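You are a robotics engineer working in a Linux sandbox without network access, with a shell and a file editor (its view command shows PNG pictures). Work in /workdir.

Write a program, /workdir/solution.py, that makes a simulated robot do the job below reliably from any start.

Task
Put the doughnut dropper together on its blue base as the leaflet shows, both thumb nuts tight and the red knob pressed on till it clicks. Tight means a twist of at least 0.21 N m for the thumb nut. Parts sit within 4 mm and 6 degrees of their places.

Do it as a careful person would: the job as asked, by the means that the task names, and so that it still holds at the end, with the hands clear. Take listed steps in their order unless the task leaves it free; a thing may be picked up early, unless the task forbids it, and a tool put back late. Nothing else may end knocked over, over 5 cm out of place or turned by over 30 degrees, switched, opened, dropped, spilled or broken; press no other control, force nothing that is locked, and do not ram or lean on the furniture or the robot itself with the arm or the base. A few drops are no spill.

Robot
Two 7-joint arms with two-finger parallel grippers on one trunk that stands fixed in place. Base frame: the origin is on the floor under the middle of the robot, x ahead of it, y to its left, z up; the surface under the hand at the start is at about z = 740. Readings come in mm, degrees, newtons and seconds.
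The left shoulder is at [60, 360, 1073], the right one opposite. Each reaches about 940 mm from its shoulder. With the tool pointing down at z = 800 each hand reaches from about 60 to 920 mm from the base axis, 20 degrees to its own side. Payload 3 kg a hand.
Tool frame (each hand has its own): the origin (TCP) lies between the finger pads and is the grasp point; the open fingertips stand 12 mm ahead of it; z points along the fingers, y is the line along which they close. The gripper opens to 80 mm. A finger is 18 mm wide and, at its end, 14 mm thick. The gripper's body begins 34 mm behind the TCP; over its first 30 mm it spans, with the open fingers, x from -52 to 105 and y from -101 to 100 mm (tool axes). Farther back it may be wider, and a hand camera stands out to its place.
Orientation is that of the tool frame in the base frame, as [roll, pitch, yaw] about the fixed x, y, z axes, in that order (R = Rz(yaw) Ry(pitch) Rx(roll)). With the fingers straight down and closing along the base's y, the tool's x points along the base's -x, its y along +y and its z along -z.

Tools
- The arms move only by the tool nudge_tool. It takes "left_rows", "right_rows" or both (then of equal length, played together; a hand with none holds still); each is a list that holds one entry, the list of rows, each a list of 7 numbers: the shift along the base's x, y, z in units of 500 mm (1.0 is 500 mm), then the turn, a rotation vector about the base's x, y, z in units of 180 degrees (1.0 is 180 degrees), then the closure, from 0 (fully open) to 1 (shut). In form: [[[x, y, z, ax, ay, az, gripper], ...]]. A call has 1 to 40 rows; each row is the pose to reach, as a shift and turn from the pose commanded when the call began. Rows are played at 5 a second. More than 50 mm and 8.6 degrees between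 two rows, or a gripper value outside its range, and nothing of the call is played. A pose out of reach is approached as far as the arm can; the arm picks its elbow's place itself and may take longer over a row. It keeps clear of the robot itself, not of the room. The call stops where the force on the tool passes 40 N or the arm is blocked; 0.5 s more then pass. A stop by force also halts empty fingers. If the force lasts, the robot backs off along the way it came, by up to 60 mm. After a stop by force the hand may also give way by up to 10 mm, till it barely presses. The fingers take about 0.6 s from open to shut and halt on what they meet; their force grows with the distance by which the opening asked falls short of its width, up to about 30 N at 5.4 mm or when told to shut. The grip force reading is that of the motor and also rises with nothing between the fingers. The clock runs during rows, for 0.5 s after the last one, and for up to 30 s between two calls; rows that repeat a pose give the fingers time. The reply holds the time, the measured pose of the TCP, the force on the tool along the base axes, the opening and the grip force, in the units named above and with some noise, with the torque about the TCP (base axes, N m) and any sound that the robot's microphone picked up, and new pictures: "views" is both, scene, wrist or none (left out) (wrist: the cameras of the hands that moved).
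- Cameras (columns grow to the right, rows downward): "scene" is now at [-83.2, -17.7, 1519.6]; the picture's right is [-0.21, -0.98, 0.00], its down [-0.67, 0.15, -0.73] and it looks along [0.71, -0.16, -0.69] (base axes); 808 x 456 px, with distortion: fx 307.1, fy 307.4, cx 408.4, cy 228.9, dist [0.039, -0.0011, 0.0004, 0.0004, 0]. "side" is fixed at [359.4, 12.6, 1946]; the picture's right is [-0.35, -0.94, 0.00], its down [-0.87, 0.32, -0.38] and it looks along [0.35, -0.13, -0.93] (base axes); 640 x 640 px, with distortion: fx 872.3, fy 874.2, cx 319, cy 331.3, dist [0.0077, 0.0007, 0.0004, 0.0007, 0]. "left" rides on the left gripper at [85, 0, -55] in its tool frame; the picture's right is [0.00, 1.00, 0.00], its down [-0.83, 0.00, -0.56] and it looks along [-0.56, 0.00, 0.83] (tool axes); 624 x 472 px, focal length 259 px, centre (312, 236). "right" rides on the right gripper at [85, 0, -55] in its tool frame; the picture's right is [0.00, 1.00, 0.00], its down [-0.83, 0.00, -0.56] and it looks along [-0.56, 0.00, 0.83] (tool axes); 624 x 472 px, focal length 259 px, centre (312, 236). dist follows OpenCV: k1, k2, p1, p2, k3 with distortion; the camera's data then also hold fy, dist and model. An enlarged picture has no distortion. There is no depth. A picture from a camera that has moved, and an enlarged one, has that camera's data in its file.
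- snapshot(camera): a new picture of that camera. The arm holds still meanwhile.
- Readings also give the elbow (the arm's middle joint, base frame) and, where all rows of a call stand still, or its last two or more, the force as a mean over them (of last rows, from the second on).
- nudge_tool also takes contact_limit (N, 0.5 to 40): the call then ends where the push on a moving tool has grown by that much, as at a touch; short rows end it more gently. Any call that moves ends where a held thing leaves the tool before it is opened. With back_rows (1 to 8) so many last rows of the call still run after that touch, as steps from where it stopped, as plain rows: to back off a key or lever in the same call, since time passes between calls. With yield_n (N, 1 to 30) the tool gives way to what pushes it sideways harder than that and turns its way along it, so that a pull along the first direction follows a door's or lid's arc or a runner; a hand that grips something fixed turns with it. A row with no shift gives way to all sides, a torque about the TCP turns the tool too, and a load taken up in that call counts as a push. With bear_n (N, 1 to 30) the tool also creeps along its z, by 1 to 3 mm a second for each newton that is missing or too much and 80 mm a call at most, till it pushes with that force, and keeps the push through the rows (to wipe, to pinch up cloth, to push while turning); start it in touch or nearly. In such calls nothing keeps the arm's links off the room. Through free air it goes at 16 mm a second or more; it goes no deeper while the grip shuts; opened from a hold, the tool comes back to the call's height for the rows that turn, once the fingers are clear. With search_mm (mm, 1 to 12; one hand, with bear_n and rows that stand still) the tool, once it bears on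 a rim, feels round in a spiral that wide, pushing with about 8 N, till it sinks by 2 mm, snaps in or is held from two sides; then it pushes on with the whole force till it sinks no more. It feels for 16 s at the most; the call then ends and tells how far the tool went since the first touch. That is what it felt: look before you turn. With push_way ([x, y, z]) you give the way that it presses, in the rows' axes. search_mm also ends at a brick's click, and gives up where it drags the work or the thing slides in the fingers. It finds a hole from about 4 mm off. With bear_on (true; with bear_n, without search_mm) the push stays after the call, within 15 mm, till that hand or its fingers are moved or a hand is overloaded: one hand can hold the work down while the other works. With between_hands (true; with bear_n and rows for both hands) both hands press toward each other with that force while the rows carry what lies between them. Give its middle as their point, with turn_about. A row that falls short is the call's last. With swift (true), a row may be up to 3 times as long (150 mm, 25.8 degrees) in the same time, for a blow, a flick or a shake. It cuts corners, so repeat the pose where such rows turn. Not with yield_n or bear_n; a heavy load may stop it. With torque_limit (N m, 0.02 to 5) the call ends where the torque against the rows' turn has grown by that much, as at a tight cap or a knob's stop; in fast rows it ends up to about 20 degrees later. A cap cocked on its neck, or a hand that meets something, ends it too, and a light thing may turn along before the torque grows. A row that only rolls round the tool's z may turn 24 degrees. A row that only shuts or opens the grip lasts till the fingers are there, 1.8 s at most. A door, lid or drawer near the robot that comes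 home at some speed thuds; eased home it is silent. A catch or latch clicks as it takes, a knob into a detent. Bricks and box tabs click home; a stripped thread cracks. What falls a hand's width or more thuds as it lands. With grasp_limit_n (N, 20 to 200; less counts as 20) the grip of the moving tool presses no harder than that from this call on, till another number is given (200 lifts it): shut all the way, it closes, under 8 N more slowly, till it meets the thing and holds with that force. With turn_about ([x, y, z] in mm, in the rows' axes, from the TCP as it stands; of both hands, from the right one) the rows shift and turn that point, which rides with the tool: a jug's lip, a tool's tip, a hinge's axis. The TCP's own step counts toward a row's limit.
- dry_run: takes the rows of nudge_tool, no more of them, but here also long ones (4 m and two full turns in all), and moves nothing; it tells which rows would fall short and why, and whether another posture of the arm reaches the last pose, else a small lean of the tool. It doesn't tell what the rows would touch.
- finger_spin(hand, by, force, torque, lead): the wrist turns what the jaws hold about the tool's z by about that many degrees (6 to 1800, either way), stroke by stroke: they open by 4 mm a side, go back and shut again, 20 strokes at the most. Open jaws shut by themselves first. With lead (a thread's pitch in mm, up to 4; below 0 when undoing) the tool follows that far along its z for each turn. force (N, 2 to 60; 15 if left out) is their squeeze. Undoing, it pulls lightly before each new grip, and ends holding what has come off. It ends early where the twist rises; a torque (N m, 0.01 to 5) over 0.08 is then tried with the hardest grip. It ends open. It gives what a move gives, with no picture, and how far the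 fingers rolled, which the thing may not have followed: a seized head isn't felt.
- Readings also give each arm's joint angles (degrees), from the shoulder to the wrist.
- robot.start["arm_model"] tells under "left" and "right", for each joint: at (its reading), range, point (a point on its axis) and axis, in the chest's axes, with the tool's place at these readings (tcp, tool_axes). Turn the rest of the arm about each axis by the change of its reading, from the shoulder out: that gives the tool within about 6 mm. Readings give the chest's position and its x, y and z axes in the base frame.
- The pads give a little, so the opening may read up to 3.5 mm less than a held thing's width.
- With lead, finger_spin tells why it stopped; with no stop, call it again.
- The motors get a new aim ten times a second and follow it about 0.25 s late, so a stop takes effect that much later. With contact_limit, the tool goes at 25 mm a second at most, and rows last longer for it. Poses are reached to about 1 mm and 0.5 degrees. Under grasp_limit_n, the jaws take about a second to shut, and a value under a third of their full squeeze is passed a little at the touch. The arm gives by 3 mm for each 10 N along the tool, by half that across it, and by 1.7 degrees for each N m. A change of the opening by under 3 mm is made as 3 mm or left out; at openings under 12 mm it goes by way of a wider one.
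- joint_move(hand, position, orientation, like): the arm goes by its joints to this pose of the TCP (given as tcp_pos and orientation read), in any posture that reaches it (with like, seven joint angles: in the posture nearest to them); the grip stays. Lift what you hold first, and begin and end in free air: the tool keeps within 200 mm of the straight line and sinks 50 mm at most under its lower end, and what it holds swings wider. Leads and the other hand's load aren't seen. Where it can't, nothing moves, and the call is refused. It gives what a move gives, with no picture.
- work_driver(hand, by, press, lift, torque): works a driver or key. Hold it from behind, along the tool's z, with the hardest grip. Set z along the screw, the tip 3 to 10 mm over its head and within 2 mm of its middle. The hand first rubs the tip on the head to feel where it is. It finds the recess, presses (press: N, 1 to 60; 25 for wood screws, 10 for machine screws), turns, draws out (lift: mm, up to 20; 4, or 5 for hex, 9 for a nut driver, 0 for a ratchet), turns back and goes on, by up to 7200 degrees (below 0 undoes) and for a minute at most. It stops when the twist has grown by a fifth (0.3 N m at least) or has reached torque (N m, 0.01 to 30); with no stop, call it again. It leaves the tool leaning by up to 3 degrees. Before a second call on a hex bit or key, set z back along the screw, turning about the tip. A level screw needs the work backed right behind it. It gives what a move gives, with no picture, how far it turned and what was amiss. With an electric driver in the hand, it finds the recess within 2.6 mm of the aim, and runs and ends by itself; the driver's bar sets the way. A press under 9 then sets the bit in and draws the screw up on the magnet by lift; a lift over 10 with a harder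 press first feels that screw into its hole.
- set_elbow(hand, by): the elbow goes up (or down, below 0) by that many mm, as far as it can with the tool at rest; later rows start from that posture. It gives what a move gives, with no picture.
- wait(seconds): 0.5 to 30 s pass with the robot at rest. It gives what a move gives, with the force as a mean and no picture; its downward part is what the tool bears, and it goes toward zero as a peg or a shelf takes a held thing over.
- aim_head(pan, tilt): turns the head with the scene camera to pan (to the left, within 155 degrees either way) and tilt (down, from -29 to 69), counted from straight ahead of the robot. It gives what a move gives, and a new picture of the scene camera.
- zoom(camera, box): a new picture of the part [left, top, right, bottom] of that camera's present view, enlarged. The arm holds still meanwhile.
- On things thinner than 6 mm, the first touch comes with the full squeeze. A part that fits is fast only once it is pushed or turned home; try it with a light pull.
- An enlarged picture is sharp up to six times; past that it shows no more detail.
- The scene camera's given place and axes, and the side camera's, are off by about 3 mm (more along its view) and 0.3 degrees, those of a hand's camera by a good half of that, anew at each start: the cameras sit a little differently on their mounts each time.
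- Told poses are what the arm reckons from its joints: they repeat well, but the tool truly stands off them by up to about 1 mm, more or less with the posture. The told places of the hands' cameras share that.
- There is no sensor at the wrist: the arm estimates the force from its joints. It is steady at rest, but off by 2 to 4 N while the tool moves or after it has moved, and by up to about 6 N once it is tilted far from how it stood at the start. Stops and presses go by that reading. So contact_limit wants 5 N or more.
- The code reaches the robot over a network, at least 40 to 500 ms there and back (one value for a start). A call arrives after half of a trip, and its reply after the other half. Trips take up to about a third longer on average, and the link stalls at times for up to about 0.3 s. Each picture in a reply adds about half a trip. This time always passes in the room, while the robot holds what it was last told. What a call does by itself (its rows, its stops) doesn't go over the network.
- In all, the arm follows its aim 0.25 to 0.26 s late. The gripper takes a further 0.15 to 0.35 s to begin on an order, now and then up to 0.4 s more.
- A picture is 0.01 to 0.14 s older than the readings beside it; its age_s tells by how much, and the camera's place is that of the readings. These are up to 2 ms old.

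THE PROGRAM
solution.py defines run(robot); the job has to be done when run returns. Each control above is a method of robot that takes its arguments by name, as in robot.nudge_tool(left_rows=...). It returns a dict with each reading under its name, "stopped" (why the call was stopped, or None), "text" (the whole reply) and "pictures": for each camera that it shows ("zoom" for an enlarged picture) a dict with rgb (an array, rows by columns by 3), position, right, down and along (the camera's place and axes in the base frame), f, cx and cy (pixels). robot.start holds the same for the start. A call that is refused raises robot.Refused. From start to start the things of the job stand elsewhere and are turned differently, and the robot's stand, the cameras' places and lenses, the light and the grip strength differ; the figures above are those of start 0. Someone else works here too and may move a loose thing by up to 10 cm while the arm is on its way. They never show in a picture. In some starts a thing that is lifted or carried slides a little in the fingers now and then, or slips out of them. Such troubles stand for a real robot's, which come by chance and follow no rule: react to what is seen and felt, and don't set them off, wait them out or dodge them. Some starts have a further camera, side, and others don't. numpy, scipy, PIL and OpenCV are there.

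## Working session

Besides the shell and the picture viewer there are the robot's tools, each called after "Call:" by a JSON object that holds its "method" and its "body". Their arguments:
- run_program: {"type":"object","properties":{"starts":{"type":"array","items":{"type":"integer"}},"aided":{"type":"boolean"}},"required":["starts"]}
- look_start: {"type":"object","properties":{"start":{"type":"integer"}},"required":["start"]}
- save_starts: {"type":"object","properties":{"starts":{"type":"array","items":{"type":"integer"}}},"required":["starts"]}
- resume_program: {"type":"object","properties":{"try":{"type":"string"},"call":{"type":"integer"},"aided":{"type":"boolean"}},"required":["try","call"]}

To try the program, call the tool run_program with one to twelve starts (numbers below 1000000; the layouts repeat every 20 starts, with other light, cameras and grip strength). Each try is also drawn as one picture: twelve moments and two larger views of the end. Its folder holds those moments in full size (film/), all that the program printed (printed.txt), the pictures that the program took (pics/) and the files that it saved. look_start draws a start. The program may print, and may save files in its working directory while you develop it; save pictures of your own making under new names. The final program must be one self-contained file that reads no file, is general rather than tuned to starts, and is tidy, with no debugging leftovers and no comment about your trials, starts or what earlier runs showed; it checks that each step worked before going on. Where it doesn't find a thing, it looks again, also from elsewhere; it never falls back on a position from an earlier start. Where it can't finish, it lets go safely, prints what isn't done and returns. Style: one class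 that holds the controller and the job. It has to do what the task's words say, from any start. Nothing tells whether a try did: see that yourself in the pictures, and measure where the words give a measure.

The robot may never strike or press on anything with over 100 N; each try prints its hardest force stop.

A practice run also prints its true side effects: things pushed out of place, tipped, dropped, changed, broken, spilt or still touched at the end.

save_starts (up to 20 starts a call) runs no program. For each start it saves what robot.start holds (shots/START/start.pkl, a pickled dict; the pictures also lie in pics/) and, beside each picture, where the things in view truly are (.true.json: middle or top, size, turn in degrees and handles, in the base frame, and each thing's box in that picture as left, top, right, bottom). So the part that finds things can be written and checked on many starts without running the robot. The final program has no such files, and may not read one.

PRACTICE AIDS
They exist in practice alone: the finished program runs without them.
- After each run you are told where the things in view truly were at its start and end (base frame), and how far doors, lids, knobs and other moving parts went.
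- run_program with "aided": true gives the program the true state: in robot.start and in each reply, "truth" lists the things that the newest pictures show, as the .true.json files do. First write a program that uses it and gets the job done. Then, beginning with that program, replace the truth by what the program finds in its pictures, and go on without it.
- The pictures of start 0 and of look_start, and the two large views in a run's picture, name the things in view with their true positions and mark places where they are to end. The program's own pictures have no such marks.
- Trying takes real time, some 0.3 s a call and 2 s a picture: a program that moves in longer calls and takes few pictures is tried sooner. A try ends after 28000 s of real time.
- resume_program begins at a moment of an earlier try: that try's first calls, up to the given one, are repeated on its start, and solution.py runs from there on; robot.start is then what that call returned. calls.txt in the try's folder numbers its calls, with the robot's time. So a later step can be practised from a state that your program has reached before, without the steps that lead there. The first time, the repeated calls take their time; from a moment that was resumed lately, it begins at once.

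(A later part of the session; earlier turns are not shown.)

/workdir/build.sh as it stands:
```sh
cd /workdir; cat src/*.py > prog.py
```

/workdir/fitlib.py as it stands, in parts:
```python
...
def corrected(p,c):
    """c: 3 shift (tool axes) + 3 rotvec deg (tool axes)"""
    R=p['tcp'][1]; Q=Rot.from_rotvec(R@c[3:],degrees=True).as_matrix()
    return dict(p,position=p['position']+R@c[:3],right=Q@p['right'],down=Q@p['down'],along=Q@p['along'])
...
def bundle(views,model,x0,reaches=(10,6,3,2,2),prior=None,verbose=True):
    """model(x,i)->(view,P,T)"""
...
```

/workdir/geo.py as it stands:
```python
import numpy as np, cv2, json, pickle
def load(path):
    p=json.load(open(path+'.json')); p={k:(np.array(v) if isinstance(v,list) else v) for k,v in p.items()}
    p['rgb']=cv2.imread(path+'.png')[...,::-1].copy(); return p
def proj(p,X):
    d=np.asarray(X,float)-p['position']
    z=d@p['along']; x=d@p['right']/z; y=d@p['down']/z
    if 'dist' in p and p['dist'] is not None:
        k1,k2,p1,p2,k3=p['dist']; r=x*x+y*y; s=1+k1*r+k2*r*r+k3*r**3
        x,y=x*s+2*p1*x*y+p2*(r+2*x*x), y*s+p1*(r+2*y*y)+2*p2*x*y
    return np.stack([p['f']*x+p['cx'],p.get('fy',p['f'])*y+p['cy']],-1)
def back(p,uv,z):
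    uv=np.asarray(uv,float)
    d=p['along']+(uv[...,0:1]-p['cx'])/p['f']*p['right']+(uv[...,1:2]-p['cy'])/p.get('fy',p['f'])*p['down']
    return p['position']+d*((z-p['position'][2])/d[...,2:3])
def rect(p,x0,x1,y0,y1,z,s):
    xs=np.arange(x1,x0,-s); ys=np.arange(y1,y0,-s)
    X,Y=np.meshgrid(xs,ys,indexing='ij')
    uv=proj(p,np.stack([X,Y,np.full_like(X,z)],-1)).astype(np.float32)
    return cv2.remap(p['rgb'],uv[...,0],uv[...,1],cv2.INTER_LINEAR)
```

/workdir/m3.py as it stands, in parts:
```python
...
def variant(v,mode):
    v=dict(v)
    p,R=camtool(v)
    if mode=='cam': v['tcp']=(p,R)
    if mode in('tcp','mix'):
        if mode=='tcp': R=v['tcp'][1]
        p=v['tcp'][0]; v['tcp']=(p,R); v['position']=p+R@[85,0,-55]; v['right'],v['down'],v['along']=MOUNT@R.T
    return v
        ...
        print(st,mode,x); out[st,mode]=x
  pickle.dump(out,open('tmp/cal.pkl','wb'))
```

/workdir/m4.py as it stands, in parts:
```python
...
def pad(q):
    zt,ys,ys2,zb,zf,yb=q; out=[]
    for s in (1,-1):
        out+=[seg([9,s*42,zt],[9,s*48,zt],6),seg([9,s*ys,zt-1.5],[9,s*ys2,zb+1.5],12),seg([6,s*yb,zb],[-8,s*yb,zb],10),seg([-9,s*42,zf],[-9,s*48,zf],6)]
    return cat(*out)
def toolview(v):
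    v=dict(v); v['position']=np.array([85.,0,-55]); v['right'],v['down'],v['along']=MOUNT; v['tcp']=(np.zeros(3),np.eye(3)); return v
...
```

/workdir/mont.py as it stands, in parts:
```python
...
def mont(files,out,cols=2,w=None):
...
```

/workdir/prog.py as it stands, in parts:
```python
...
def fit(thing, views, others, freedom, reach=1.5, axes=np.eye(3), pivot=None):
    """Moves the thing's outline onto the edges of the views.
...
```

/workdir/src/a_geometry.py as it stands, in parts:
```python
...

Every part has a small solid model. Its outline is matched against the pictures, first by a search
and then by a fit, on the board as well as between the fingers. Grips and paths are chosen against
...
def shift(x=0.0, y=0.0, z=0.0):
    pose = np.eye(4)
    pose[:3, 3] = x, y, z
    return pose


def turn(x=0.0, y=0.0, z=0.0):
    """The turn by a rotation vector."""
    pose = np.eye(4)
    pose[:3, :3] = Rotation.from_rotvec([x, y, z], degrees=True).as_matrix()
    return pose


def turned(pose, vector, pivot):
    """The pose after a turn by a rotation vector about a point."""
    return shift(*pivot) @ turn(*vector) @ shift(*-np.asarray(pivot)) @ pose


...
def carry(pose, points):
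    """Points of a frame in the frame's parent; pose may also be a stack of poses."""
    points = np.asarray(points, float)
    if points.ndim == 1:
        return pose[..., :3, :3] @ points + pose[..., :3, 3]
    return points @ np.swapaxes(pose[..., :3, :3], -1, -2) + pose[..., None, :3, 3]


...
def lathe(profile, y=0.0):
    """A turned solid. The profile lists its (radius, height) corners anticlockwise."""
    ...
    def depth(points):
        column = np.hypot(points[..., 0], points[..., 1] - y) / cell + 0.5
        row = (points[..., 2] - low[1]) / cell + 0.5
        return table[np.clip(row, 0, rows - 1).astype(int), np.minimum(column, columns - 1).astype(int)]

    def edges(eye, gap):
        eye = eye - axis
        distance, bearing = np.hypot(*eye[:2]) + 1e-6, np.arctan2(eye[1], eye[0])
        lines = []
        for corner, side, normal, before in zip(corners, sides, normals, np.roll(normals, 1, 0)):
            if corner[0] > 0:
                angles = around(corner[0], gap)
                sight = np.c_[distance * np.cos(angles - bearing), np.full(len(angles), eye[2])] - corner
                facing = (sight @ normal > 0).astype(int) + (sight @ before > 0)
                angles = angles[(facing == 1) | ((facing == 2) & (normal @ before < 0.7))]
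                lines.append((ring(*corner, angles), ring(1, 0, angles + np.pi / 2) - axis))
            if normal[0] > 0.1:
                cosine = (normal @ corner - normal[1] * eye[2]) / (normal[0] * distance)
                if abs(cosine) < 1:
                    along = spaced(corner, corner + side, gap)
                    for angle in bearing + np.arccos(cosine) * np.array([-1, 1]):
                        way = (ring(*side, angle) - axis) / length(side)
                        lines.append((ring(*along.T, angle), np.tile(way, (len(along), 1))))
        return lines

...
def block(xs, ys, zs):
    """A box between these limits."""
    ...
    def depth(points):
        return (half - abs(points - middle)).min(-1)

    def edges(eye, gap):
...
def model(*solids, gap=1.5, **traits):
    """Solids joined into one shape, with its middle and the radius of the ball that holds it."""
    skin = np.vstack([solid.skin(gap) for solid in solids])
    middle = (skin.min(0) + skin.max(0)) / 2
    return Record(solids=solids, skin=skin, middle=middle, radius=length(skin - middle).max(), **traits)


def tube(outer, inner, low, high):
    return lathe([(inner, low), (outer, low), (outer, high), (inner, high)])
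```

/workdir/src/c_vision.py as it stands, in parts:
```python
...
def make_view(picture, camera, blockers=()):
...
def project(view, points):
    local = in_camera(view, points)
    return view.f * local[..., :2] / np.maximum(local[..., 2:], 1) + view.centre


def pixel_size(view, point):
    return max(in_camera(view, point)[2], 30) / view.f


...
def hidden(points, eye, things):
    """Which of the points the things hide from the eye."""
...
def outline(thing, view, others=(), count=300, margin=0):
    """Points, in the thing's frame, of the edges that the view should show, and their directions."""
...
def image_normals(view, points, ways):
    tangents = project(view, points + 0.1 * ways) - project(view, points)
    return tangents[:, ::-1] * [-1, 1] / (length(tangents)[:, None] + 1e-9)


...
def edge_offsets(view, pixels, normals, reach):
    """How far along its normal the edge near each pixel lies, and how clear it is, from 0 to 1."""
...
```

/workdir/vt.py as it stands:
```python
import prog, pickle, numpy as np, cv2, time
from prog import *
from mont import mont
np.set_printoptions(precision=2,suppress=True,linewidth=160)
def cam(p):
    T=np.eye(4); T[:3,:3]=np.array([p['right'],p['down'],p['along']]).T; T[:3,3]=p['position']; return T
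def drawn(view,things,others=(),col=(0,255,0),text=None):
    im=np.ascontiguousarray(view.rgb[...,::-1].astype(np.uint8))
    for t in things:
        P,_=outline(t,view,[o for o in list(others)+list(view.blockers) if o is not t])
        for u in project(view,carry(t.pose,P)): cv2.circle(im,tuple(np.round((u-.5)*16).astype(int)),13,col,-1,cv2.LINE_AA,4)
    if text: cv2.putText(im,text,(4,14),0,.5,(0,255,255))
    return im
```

View /workdir/tmp/a.png

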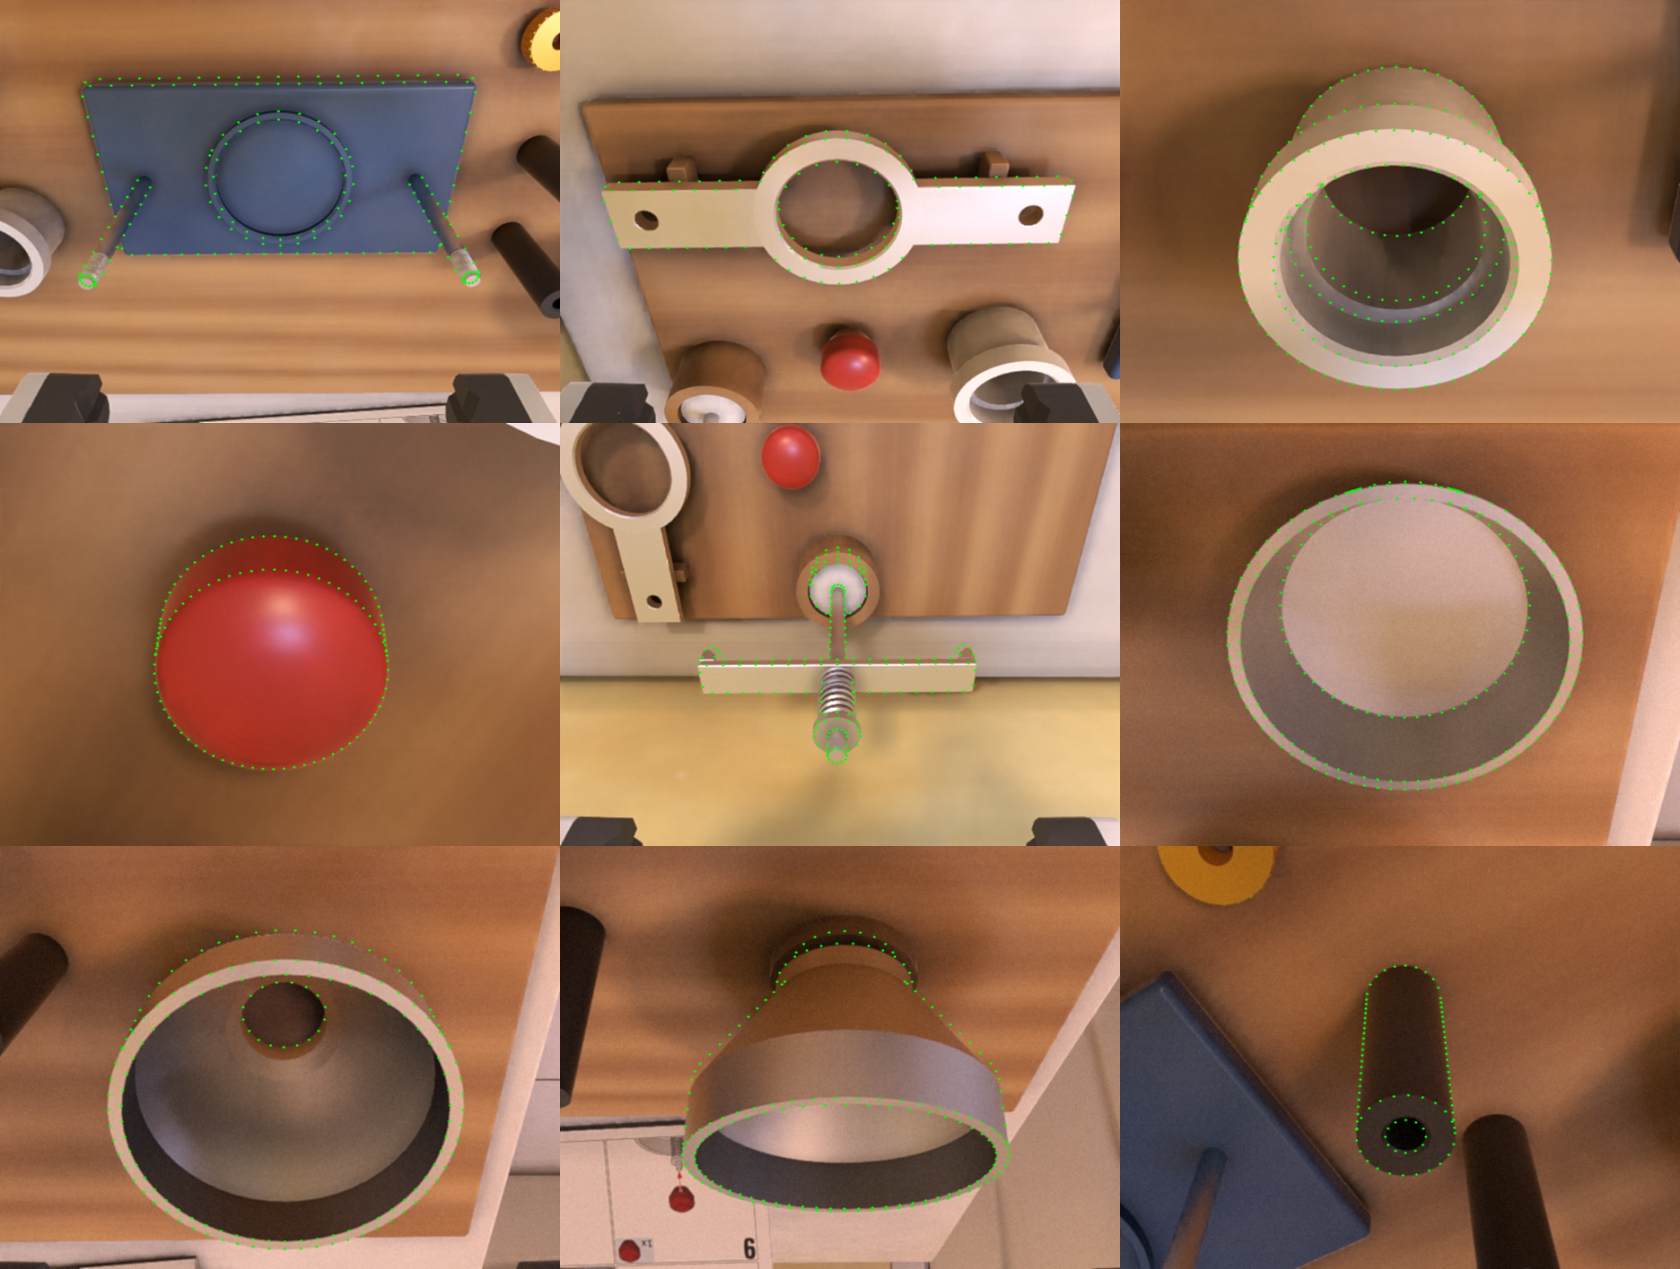

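```bash
cd /workdir && sed -n 1,14p m5.py | cut -c1-260; cat > dims.py <<'E'
from vt import *
import m3, m4, fitlib
def calibrated(L,hand,st=0):
    s=pickle.load(open(f'shots/{st}/start.pkl','rb'))
    W=[m4.toolview(s['pictures'][hand])]
    q=[9.38,49.33,49.33,-5.6,-5.16,49.2]
    c=fitlib.bundle(W,lambda x,i:(fitlib.corrected(W[i],x),*m4.pad(q)),np.zeros(6),reaches=(7,5,3,2),prior=lambda x:np.r_[x[:3]/1.5,x[3:6]/.12],verbose=False)
    return c
CR=pickle.load(open('tmp/cal.pkl','rb'))[0,'cam'][:6]; CL=calibrated(None,'left')
def V(run,i):
    p=pickle.load(open(f'runs/{run}/log.pkl','rb'))[i]
    q=fitlib.corrected(m3.variant(p,'cam'),CR if p['hand']=='right' else CL)
    return make_view(q,cam(q))
def score(shape,views,poses):
    tot=0
    for v,T in zip(views,poses):
        P,D=outline(Record(shape=shape,pose=T),v,count=900); W=carry(T,P)
        off,cl=edge_offsets(v,project(v,W),image_normals(v,W,D@T[:3,:3].T),4)
        tot+=(cl/(1+(off/1.2)**2)).mean()
    return tot/len(views)
def tune(make,q,views,poses,free,groups=None,steps=(2,1,.5,.25,.12)):
    q=dict(q); poses=list(poses)
    for st in steps:
        for rep in range(2):
            sh=make(**q)
            for g in groups or [range(len(views))]:
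                T,sup=fit(Record(shape=sh,pose=poses[g[0]]),[views[i] for i in g],[],free,reach=1)
                for i in g: poses[i]=T
            best=score(sh,views,poses)
            for k in q:
                for d in (st,-st,2*st,-2*st):
                    try: s=score(make(**{**q,k:q[k]+d}),views,poses)
                    except Exception as e: continue
                    if s>best+1e-3: best=s;q[k]+=d
    print({k:round(v,2) for k,v in q.items()},round(best,3),[p[:3,3] for p in poses[:3]])
    return make(**q),poses
E
cat > t2.py <<'E'
from dims import *
ims=[]
vs=[V('005_start0',i) for i in (0,3,6,9)]
mk=lambda a,b,z0,z1,ro,ri,zr: model(block((-a,a),(-b,b),(z0,z1)),tube(ro,ri,z1,zr),*[lathe([(0, 15), (4, 15), (4, 109), (3, 111), (0, 111)], y) for y in (-80, 80)],gap=20)
sh,P=tune(mk,dict(a=55,b=105,z0=3,z1=15,ro=42,ri=38.5,zr=20),vs,[shift(746,-130,752)@turn(z=1)]*4,[3,3,.01,0,0,2])
ims+=[drawn(v,[Record(shape=sh,pose=p)]) for v,p in zip(vs,P)]
vs=[V('004_start0',i) for i in (18,19,21)]
mk=lambda r0,r1,z1,z2,r2,r3,z3,r4,r5,z5,r6,z6: model(lathe([(r0,0),(21,0),(21,z1),(r1,z1),(r1,z2),(r2,z2+.01),(r3,z3),(r3,87),(r4,87),(r4,z5),(r6,z6)]),gap=20)
sh,P=tune(mk,dict(r0=18.5,r1=27,z1=11,z2=19,r2=26,r3=55,z3=62,r4=51,r5=1,z5=62,r6=18.5,z6=13),vs,[shift(818,126.5,752)]*3,[3,3,.01,0,0,0])
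ims+=[drawn(v,[Record(shape=sh,pose=p)]) for v,p in zip(vs,P)]
vs=[V('005_start0',i) for i in (15,16,23)]
mk=lambda r0,r1,z1,r2,r3,r4,z4,z5,z6,h: model(lathe([(r0,0),(r1,0),(r1,z1),(r2,z1),(r2,h),(r3,h),(r4,z4),(r4,z5),(r0,z6)]),gap=20)
sh,P=tune(mk,dict(r0=18.5,r1=24.7,z1=32,r2=29.5,r3=23,r4=22,z4=41,z5=30,z6=29.5,h=43.5),vs,[shift(783.5,-299.5,752)]*3,[3,3,.01,0,0,0])
ims+=[drawn(v,[Record(shape=sh,pose=p)]) for v,p in zip(vs,P)][:2]
mont(ims,'tmp/a.png',3,600)
E
sed -i 's/normal @ before < 0.7/normal @ before < 0.87/' src/a_geometry.py; bash build.sh; time python t2.py
```

```text
from m4 import *
q=[9.38,49.3,49.35,-5.6,-5.16,49.2]
pr=lambda x:np.r_[x[:3]/1.5,x[3:6]/.12]
L6=pickle.load(open('runs/006_start0/log.pkl','rb')); cal={}
for h,ks in (('left',(0,1)),('right',(2,3))):
    W=[toolview(L6[k]) for k in ks]
    cal[h]=bundle(W,lambda x,i:(corrected(W[i],x),*pad(q)),np.zeros(6),reaches=(14,10,6,4,3),prior=pr,verbose=False)
cal['right']=np.array([0.21,1.17,1.64,0.09,0.13,0.04])
L4=[corrected(variant(v,'cam'),cal[v['hand']]) for v in pickle.load(open('runs/004_start0/log.pkl','rb'))]
L5=[corrected(variant(v,'cam'),cal[v['hand']]) for v in pickle.load(open('runs/005_start0/log.pkl','rb'))]
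ims=[]
def rings(name,V,c,rs,reaches=(14,10,6,3,2)):
    zs=sorted({z for r,z in rs})
    def model(x,i): return (V[i],*cat(*[circle([x[0],x[1],x[2+len(rs)+zs.index(z)]],x[2+k],48) for k,(r,z) in enumerate(rs)]))
{'a': 54.37, 'b': 104.5, 'z0': 3.0, 'z1': 12.51, 'ro': 42, 'ri': 38.87, 'zr': 19.25} 0.792 [array([ 746.37, -129.21,  751.99]), array([ 746.37, -129.21,  751.99]), array([ 746.37, -129.21,  751.99])]
{'r0': 18.5, 'r1': 31, 'z1': 11, 'z2': 19.26, 'r2': 26, 'r3': 55.49, 'z3': 66.36, 'r4': 51.12, 'r5': 1, 'z5': 72, 'r6': 18.5, 'z6': 13.76} 0.57 [array([819.21, 126.38, 752.01]), array([819.21, 126.38, 752.01]), array([819.21, 126.38, 752.01])]
{'r0': 17.5, 'r1': 25.2, 'z1': 32.13, 'r2': 29.62, 'r3': 28.36, 'r4': 21.88, 'z4': 41, 'z5': 29.87, 'z6': 30.75, 'h': 42.62} 0.603 [array([ 783.72, -298.86,  752.  ]), array([ 783.72, -298.86,  752.  ]), array([ 783.72, -298.86,  752.  ])]/workdir/prog.py:83: RuntimeWarning: invalid value encountered in divide
  normals = sides[:, ::-1] * [1, -1] / length(sides)[:, None]

real	0m31.444s
user	0m31.392s
sys	0m0.204s
```

View /workdir/tmp/a.png

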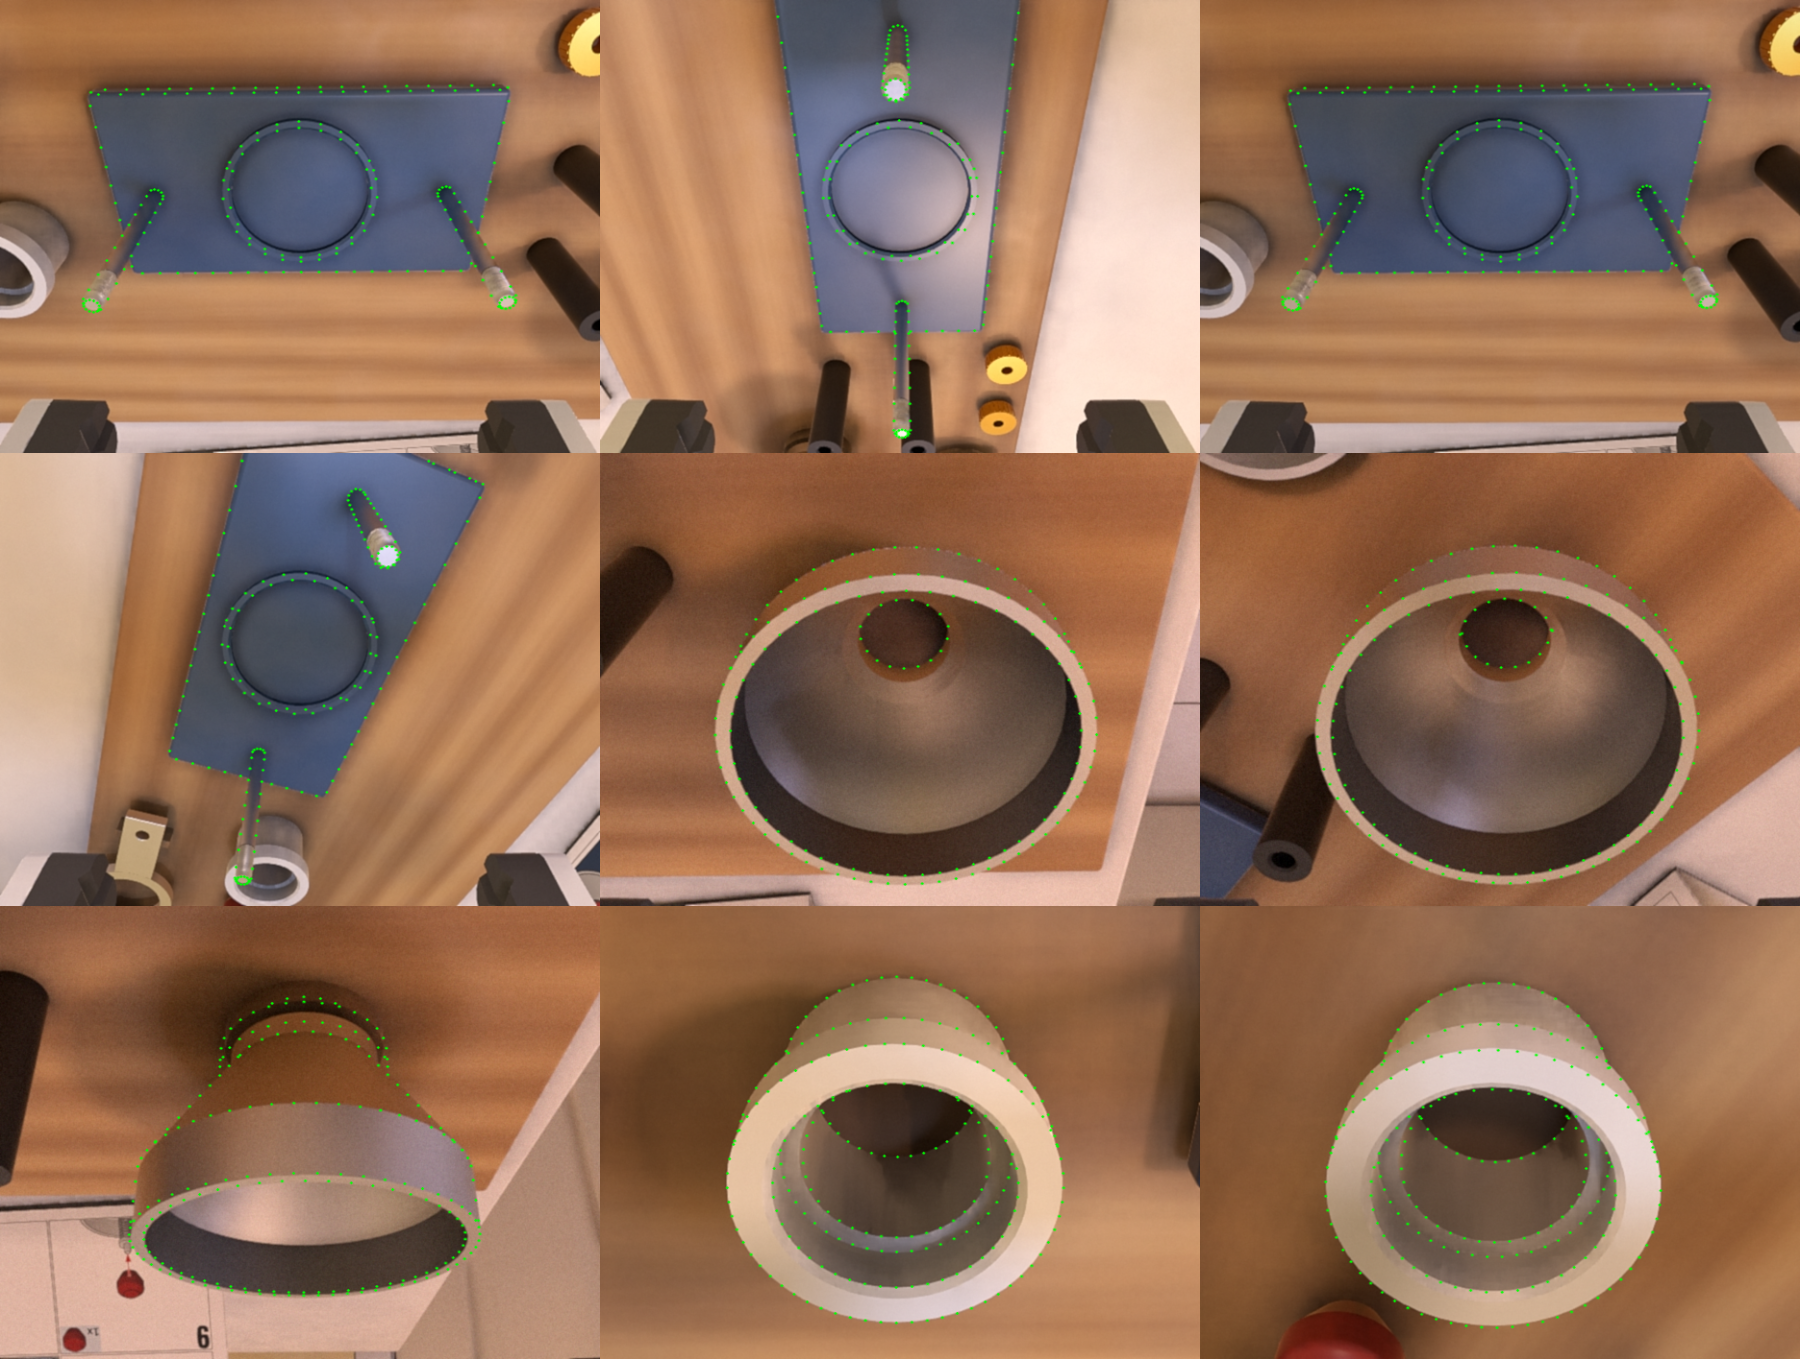

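```bash
cd /workdir && cat >> dims.py <<'E'
def raw(shape,T,v,gap):
    eye=carry(np.linalg.inv(T),v.camera[:3,3]); P=[];D=[];F=[]
    for s in shape.solids:
        l,w=(np.vstack(c) for c in zip(*s.edges(eye,gap))); f=np.ones(len(l),bool)
        for o in shape.solids:
            if o is not s: f&=o.depth(l)<-.4
        P.append(l);D.append(w);F.append(f)
    return np.vstack(P),np.vstack(D),np.concatenate(F)
def gn(make,q,views,poses,free,groups=None,reaches=(3,2,1.2,.8,.5,.4),others=(),sig=2.):
    keys=list(q); x0=np.array([q[k] for k in keys],float)+.0137; x=x0.copy(); poses=list(poses)
    groups=groups or [list(range(len(views)))]; G={i:k for k,g in enumerate(groups) for i in g}
    n=len(x); N=n+6*len(groups); ch=np.zeros(6*len(groups))
    fr=np.maximum(np.array(free if np.ndim(free)==2 else [free]*len(groups),float),1e-3).ravel()
    for reach in reaches:
        sh=make(**dict(zip(keys,x))); pert=[make(**dict(zip(keys,x+1e-4*e))) for e in np.eye(n)]
        A=np.diag(np.r_[np.ones(n)/sig**2,1/fr**2]); b=-A@np.r_[x-x0,ch]; sup=[]
        for i,(v,T) in enumerate(zip(views,poses)):
            gap=1.03+sh.radius/60; P,D,F=raw(sh,T,v,gap); W=carry(T,P); uv=project(v,W)
            F&=((uv>4)&(uv<v.size-4)).all(1)&~hidden(W,v.camera[:3,3],[Record(shape=sh,pose=T),*others,*v.blockers])
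            nn=image_normals(v,W,D@T[:3,:3].T); px=pixel_size(v,W[F].mean(0)); span=max(2,reach/px)
            off,cl=edge_offsets(v,uv,nn,span); J=np.zeros((len(P),N))
            for k,s2 in enumerate(pert):
                P2=raw(s2,T,v,gap)[0]
                if len(P2)==len(P): J[:,k]=((project(v,carry(T,P2))-uv)*nn).sum(1)/1e-4
            for k in range(6):
                e=np.eye(6)[k]*1e-4; J[:,n+6*G[i]+k]=((project(v,carry(shift(*e[:3])@turned(T,e[3:],T[:3,3]),P))-uv)*nn).sum(1)/1e-4
            w=F*cl/((span/3)**2+off**2)/4; A+=J.T@(J*w[:,None]); b+=J.T@(w*off); sup.append((cl*(abs(off)<max(1.2,.3/px)))[F].mean())
        d=np.linalg.solve(A,b); x+=d[:n]; ch+=d[n:]
        for i in range(len(views)):
            e=d[n+6*G[i]:n+6*G[i]+6]; poses[i]=shift(*e[:3])@turned(poses[i],e[3:],poses[i][:3,3])
    sd=np.sqrt(np.diag(np.linalg.inv(A)))
    print({k:(round(float(a),2),round(float(s),1)) for k,a,s in zip(keys,x,sd)},np.round(sup,2),[poses[g[0]][:3,3] for g in groups])
    return make(**dict(zip(keys,x))),poses
E
cat > t2.py <<'E'
from dims import *
ims=[]
def show(sh,P,vs,k=9): ims.extend([drawn(v,[Record(shape=sh,pose=p)]) for v,p in zip(vs,P)][:k])
vs=[V('005_start0',i) for i in (0,3,6,9,1,2,4,5)]
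mk=lambda a,b,z0,z1,ro,ri,zr: model(block((-a,a),(-b,b),(z0,z1)),tube(ro,ri,15,zr),*[lathe([(0, 15), (4, 15), (4, 109), (3, 111), (0, 111)], y) for y in (-80, 80)],gap=20)
sh,P=gn(mk,dict(a=54.4,b=104.4,z0=3,z1=14.4,ro=42,ri=38.9,zr=19),vs,[shift(746.3,-129.5,752)@turn(z=1)]*8,[3,3,.3,0,0,2]); show(sh,P,vs,1)
vs=[V('004_start0',i) for i in (18,19,21)]+[V('011_start0',2)]
mk=lambda r0,r1,z1,z2,r2,r3,z3,r4,z5,r6,z6: model(lathe([(r0,0),(21,0),(21,z1),(r1,z1),(r2,z2),(r3,z3),(r3,87),(r4,87),(r4,z5),(r6,z6)]),gap=20)
sh,P=gn(mk,dict(r0=18.5,r1=26,z1=12,z2=19,r2=26,r3=55,z3=65,r4=51,z5=65,r6=18.5,z6=17),vs[:3],[shift(819,126.5,752)]*3,[3,3,.3,0,0,0]); show(sh,P,vs)
vs=[V('005_start0',i) for i in (15,16,23)]
mk=lambda r0,r1,z1,r2,r3,r4,z4,z5,z6,h: model(lathe([(r0,0),(r1,0),(r1,z1),(r2,z1),(r2,h),(r3,h),(r4,z4),(r4,z5),(r0,z6)]),gap=20)
sh,P=gn(mk,dict(r0=18.5,r1=24.7,z1=32,r2=29.5,r3=23,r4=22,z4=41,z5=30,z6=29.5,h=43.5),vs,[shift(783.5,-299.2,752)]*3,[3,3,.3,0,0,0],reaches=(1.5,1,.8,.5,.4)); show(sh,P,vs,2)
vs=[V('005_start0',i) for i in (18,19,20,21,24)]
mk=lambda rr,w,l,z0,z1,rs,rc,zc0,zc1,rt,zt,zh,yh,wh:model(lathe([(0, 20), (17.5, 20), (17.5, 28), (rr, 28), (rr, z1), (0, z1)]),
                lathe([(0, z1), (rs, z1), (rs, zc0), (rc, zc0), (rc, zc1), (rt, zc1), (rt, zt), (0, zt)]),
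                block((-w, w), (-l, l), (z0, z1)), *[block((-wh, wh), (s * yh, s * l), (zh, z0)) for s in (-1, 1)],gap=20)
sh,P=gn(mk,dict(rr=4,w=8,l=63,z0=120,z1=124,rs=7,rc=9,zc0=160,zc1=164,rt=3.7,zt=175,zh=108,yh=57,wh=7),vs,[shift(810,-454,752)@turn(z=91)]*5,[3,3,.3,0,0,2],reaches=(2,1.5,1,.8,.5,.4)); show(sh,P,vs,3)
mont(ims,'tmp/a.png',3,600)
E
time python t2.py
```

```text
{'a': (54.68, 0.0), 'b': (104.82, 0.1), 'z0': (4.81, 0.3), 'z1': (12.36, 0.1), 'ro': (41.96, 0.0), 'ri': (38.86, 0.0), 'zr': (19.74, 0.1)} [0.88 0.87 0.94 0.9  0.96 0.94 0.75 0.99] [array([ 746.5 , -129.22,  751.42])]
{'r0': (18.36, 0.1), 'r1': (27.1, 0.2), 'z1': (11.42, 0.2), 'z2': (19.63, 0.4), 'r2': (27.02, 0.4), 'r3': (55.12, 0.0), 'z3': (65.51, 0.1), 'r4': (50.87, 0.0), 'z5': (66.49, 0.1), 'r6': (17.95, 0.1), 'z6': (12.59, 0.2)} [0.96 0.95 0.65] [array([818.55, 126.42, 753.08])]
{'r0': (17.99, 0.0), 'r1': (25.0, 0.1), 'z1': (32.47, 0.1), 'r2': (29.6, 0.0), 'r3': (23.11, 0.0), 'r4': (21.91, 0.0), 'z4': (41.29, 0.1), 'z5': (30.17, 0.2), 'z6': (30.19, 0.2), 'h': (43.03, 0.1)} [0.85 0.58 0.7 ] [array([ 783.72, -298.93,  751.7 ])]
{'rr': (4.01, 0.0), 'w': (7.37, 0.0), 'l': (62.97, 0.1), 'z0': (118.55, 0.1), 'z1': (123.52, 0.1), 'rs': (7.13, 0.1), 'rc': (9.52, 0.1), 'zc0': (158.65, 0.1), 'zc1': (162.68, 0.1), 'rt': (4.01, 0.1), 'zt': (174.0, 0.2), 'zh': (109.52, 0.2), 'yh': (56.87, 0.1), 'wh': (7.74, 0.2)} [0.86 0.78 0.84 0.55 0.31] [array([ 810.53, -454.07,  752.23])]
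real	0m5.181s
user	0m5.083s
sys	0m0.257s
```

View /workdir/tmp/a.png

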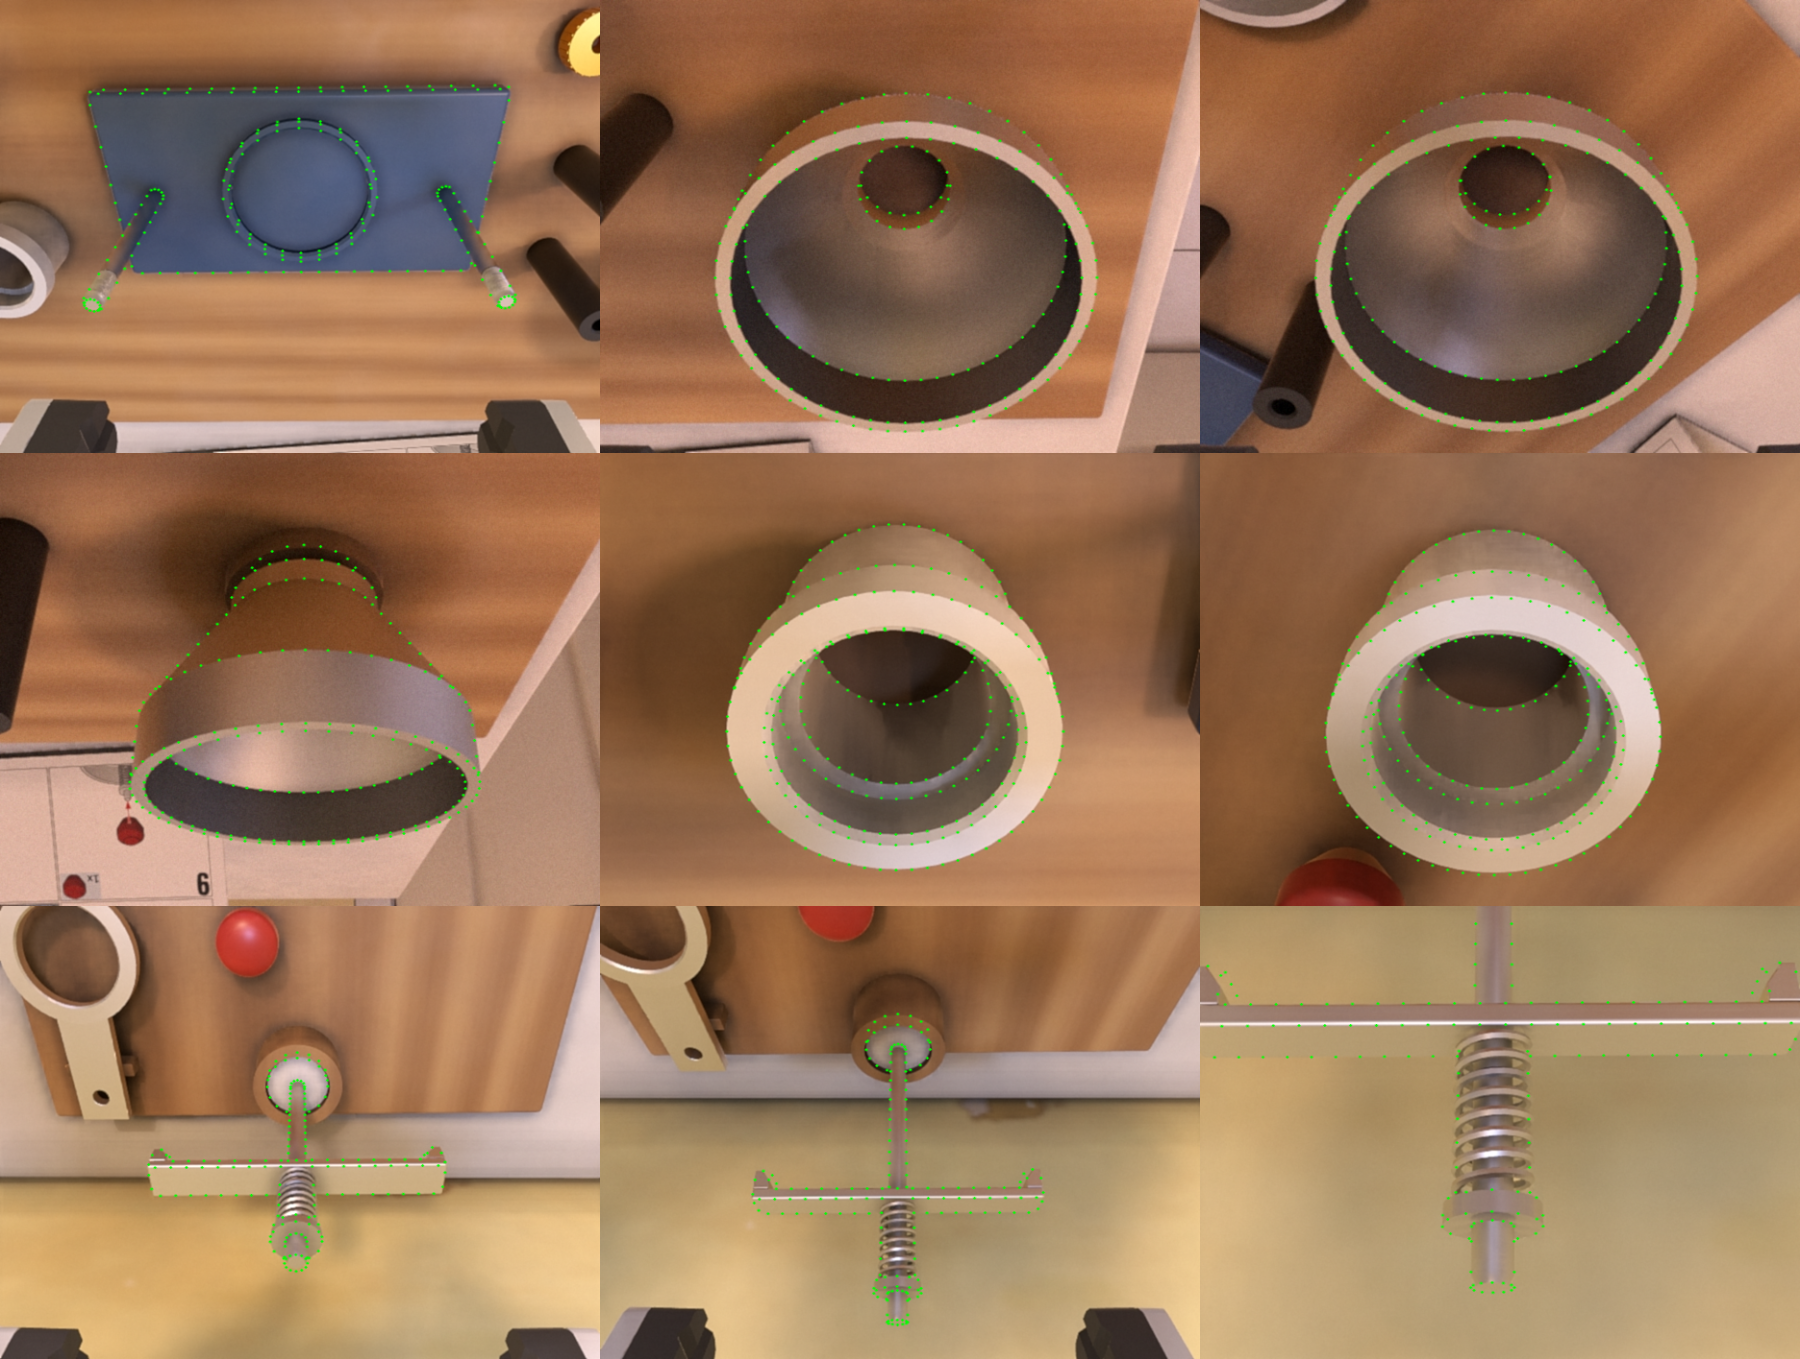

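```bash
cd /workdir && cat > t3.py <<'E'
import json,numpy as np,cv2
from geo import *
np.set_printoptions(precision=2,suppress=True,linewidth=160)
S={}
for camn in ('scene','side'):
  for i in range(20):
    try: p=load(f'shots/{i}/pics/000_{camn}')
    except Exception: continue
    T=json.load(open(f'shots/{i}/pics/000_{camn}.true.json'))['things']
    b=[np.array(t['centre']) for t in T if t['name']=='dropper base'][0]
    def col(X):
        u=np.round(proj(p,np.array(X,float))-.5).astype(int); return np.log(p['rgb'][u[...,1].clip(0,p['rgb'].shape[0]-1),u[...,0].clip(0,p['rgb'].shape[1]-1)].astype(float)+6)
    f=lambda c:np.array([c[0]-c[1],c[2]-c[1],c.mean()])
    wood=f(np.median(col([[b[0]+x,b[1]+y,752] for x in range(70,200,10) for y in range(-100,100,10)]),0))
    S.setdefault('wood',[]).append(wood)
    S.setdefault('table',[]).append(f(np.median(col([[b[0]+x,b[1]+y,740] for x in range(-220,-130,10) for y in range(-50,200,10)]),0))-wood)
    S.setdefault('base',[]).append(f(np.median(col([[b[0]+x,b[1]+y,767] for x in range(-40,40,10) for y in range(-90,90,10)]),0))-wood)
    for t in T:
        if t['name'] in('plunger knob','thumb nut','spacer tube','drip pan','forming sleeve','batter hopper'):
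            r=t['size'][0]*.25
            S.setdefault(t['name'],[]).append(f(np.median(col([np.array(t['centre'])+[x,y,0] for x in(-r,0,r) for y in (-r,0,r)]),0))-wood)
for k,v in S.items(): print(k,np.percentile(v,[5,50,95],axis=0).T.tolist().__repr__() if 0 else np.percentile(v,[5,50,95],axis=0).T.ravel())
E
python t3.py; grep -n "finger_spin" -B3 -A3 runs/008_start0/solution.py | cut -c1-220; grep -E "spin|nut" runs/008_start0/out.txt | cut -c1-330 | head -12
```

```text
wood [ 0.27  0.34  0.38 -0.47 -0.35 -0.27  4.34  4.69  4.83]
table [-0.28 -0.23 -0.2   0.25  0.29  0.34  0.32  0.44  0.53]
base [-0.5  -0.47 -0.41  0.52  0.59  0.63 -0.48 -0.33  0.03]
drip pan [-0.3  -0.22 -0.18  0.23  0.32  0.42  0.04  0.35  0.74]
forming sleeve [-0.25 -0.16 -0.08  0.14  0.23  0.31 -0.56 -0.13  0.32]
batter hopper [-0.23 -0.14 -0.06  0.09  0.21  0.31 -0.47 -0.28  0.09]
spacer tube [-0.2  -0.04  0.06 -0.09  0.09  0.34 -1.49 -1.03 -0.51]
plunger knob [-0.19  0.65  0.83 -0.09  0.13  0.31 -0.88 -0.48  0.05]
thumb nut [-0.29 -0.01  0.12 -0.71 -0.53 -0.08 -0.64 -0.08  0.67]
15-    d.move(h,g2+up*20,tool(-39),step=25); d.move(h,g2+up*6,step=10,hold=1); d.zoom(h,g2-up*10,30,'nut')
16-    d.move(h,g2-up*20,step=2,contact_limit=6); d.show(h,'nut set'); tr('thumb nut'); print(d.last[h+'_joint angles'])
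17-    for by in (360,720,1800,1800,1800):
18:        d.upd(robot.finger_spin(hand=h,by=by,lead=1.25,torque=0.3)); d.show(h,'spin'); print(d.last[h+'_joint angles']); tr('thumb nut')
19-        d.zoom(h,g2-up*20,35,'nut')
20-        if d.last['stopped']: break
21-    d.save()
nut down t 95.6 right pos [670.4  10.2 767.1] err [0.4 0.5 0.1] rerr [-0.   0.  -0.2] F [-1.5, -0.1, 0.9] T [-0.18, -0.15, -0.02] open 43.6 0.0 stop None elb [297.9, -171.1, 1193.1]
nut grip t 97.6 right pos [670.3   9.9 767.1] err [0.3 0.2 0.1] rerr [-0.   0.  -0.2] F [-1.7, 0.0, 1.1] T [-0.18, -0.36, -0.11] open 26.9 29.9 stop None elb [297.9, -171.1, 1193.1]
nut set t 106.2 right pos [ 747.3 -210.   867.3] err [0. 0. 0.] rerr [0. 0. 0.] F [0.0, -1.7, 0.7] T [-0.18, -0.01, 0.0] open 26.8 30.1 stop stopped in row 10 (right hand): the force on the tool changed by as much as was asked; the commanded pose now lies on the row's line, as far along as the tool got elb [313.1, -259.1, 1254.1
spin t 134.6 right pos [ 746.5 -209.2  866.3] err [-0.8  0.8 -1. ] rerr [-0.16  0.13  0.1 ] F [0.1, -1.6, 0.0] T [0.04, -0.04, 0.09] open 41.9 0.0 stop None elb [315.8, -271.9, 1255.8]
spin t 186.3 right pos [ 746.6 -209.2  863.7] err [-0.7  0.8 -3.6] rerr [0.03 0.36 0.  ] F [-1.7, -1.1, 0.7] T [0.02, -0.12, -0.13] open 41.9 0.1 stop None elb [319.8, -284.9, 1256.2]
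spin t 249.7 right pos [ 746.1 -210.   860.9] err [-1.2  0.  -6.4] rerr [  0.41   0.11 -70.6 ] F [-0.6, -1.2, -0.5] T [-0.11, 0.09, 0.0] open 41.9 0.0 stop None elb [314.3, -258.0, 1252.0]
spin t 284.6 right pos [ 746.  -210.1  859.7] err [-1.3 -0.1 -7.6] rerr [-0.17 -0.24  7.6 ] F [-1.3, -1.3, -0.3] T [-0.07, -0.02, -0.18] open 41.8 0.1 stop the twist at the wrist rose to the torque asked for elb [320.9, -292.0, 1256.0]
```

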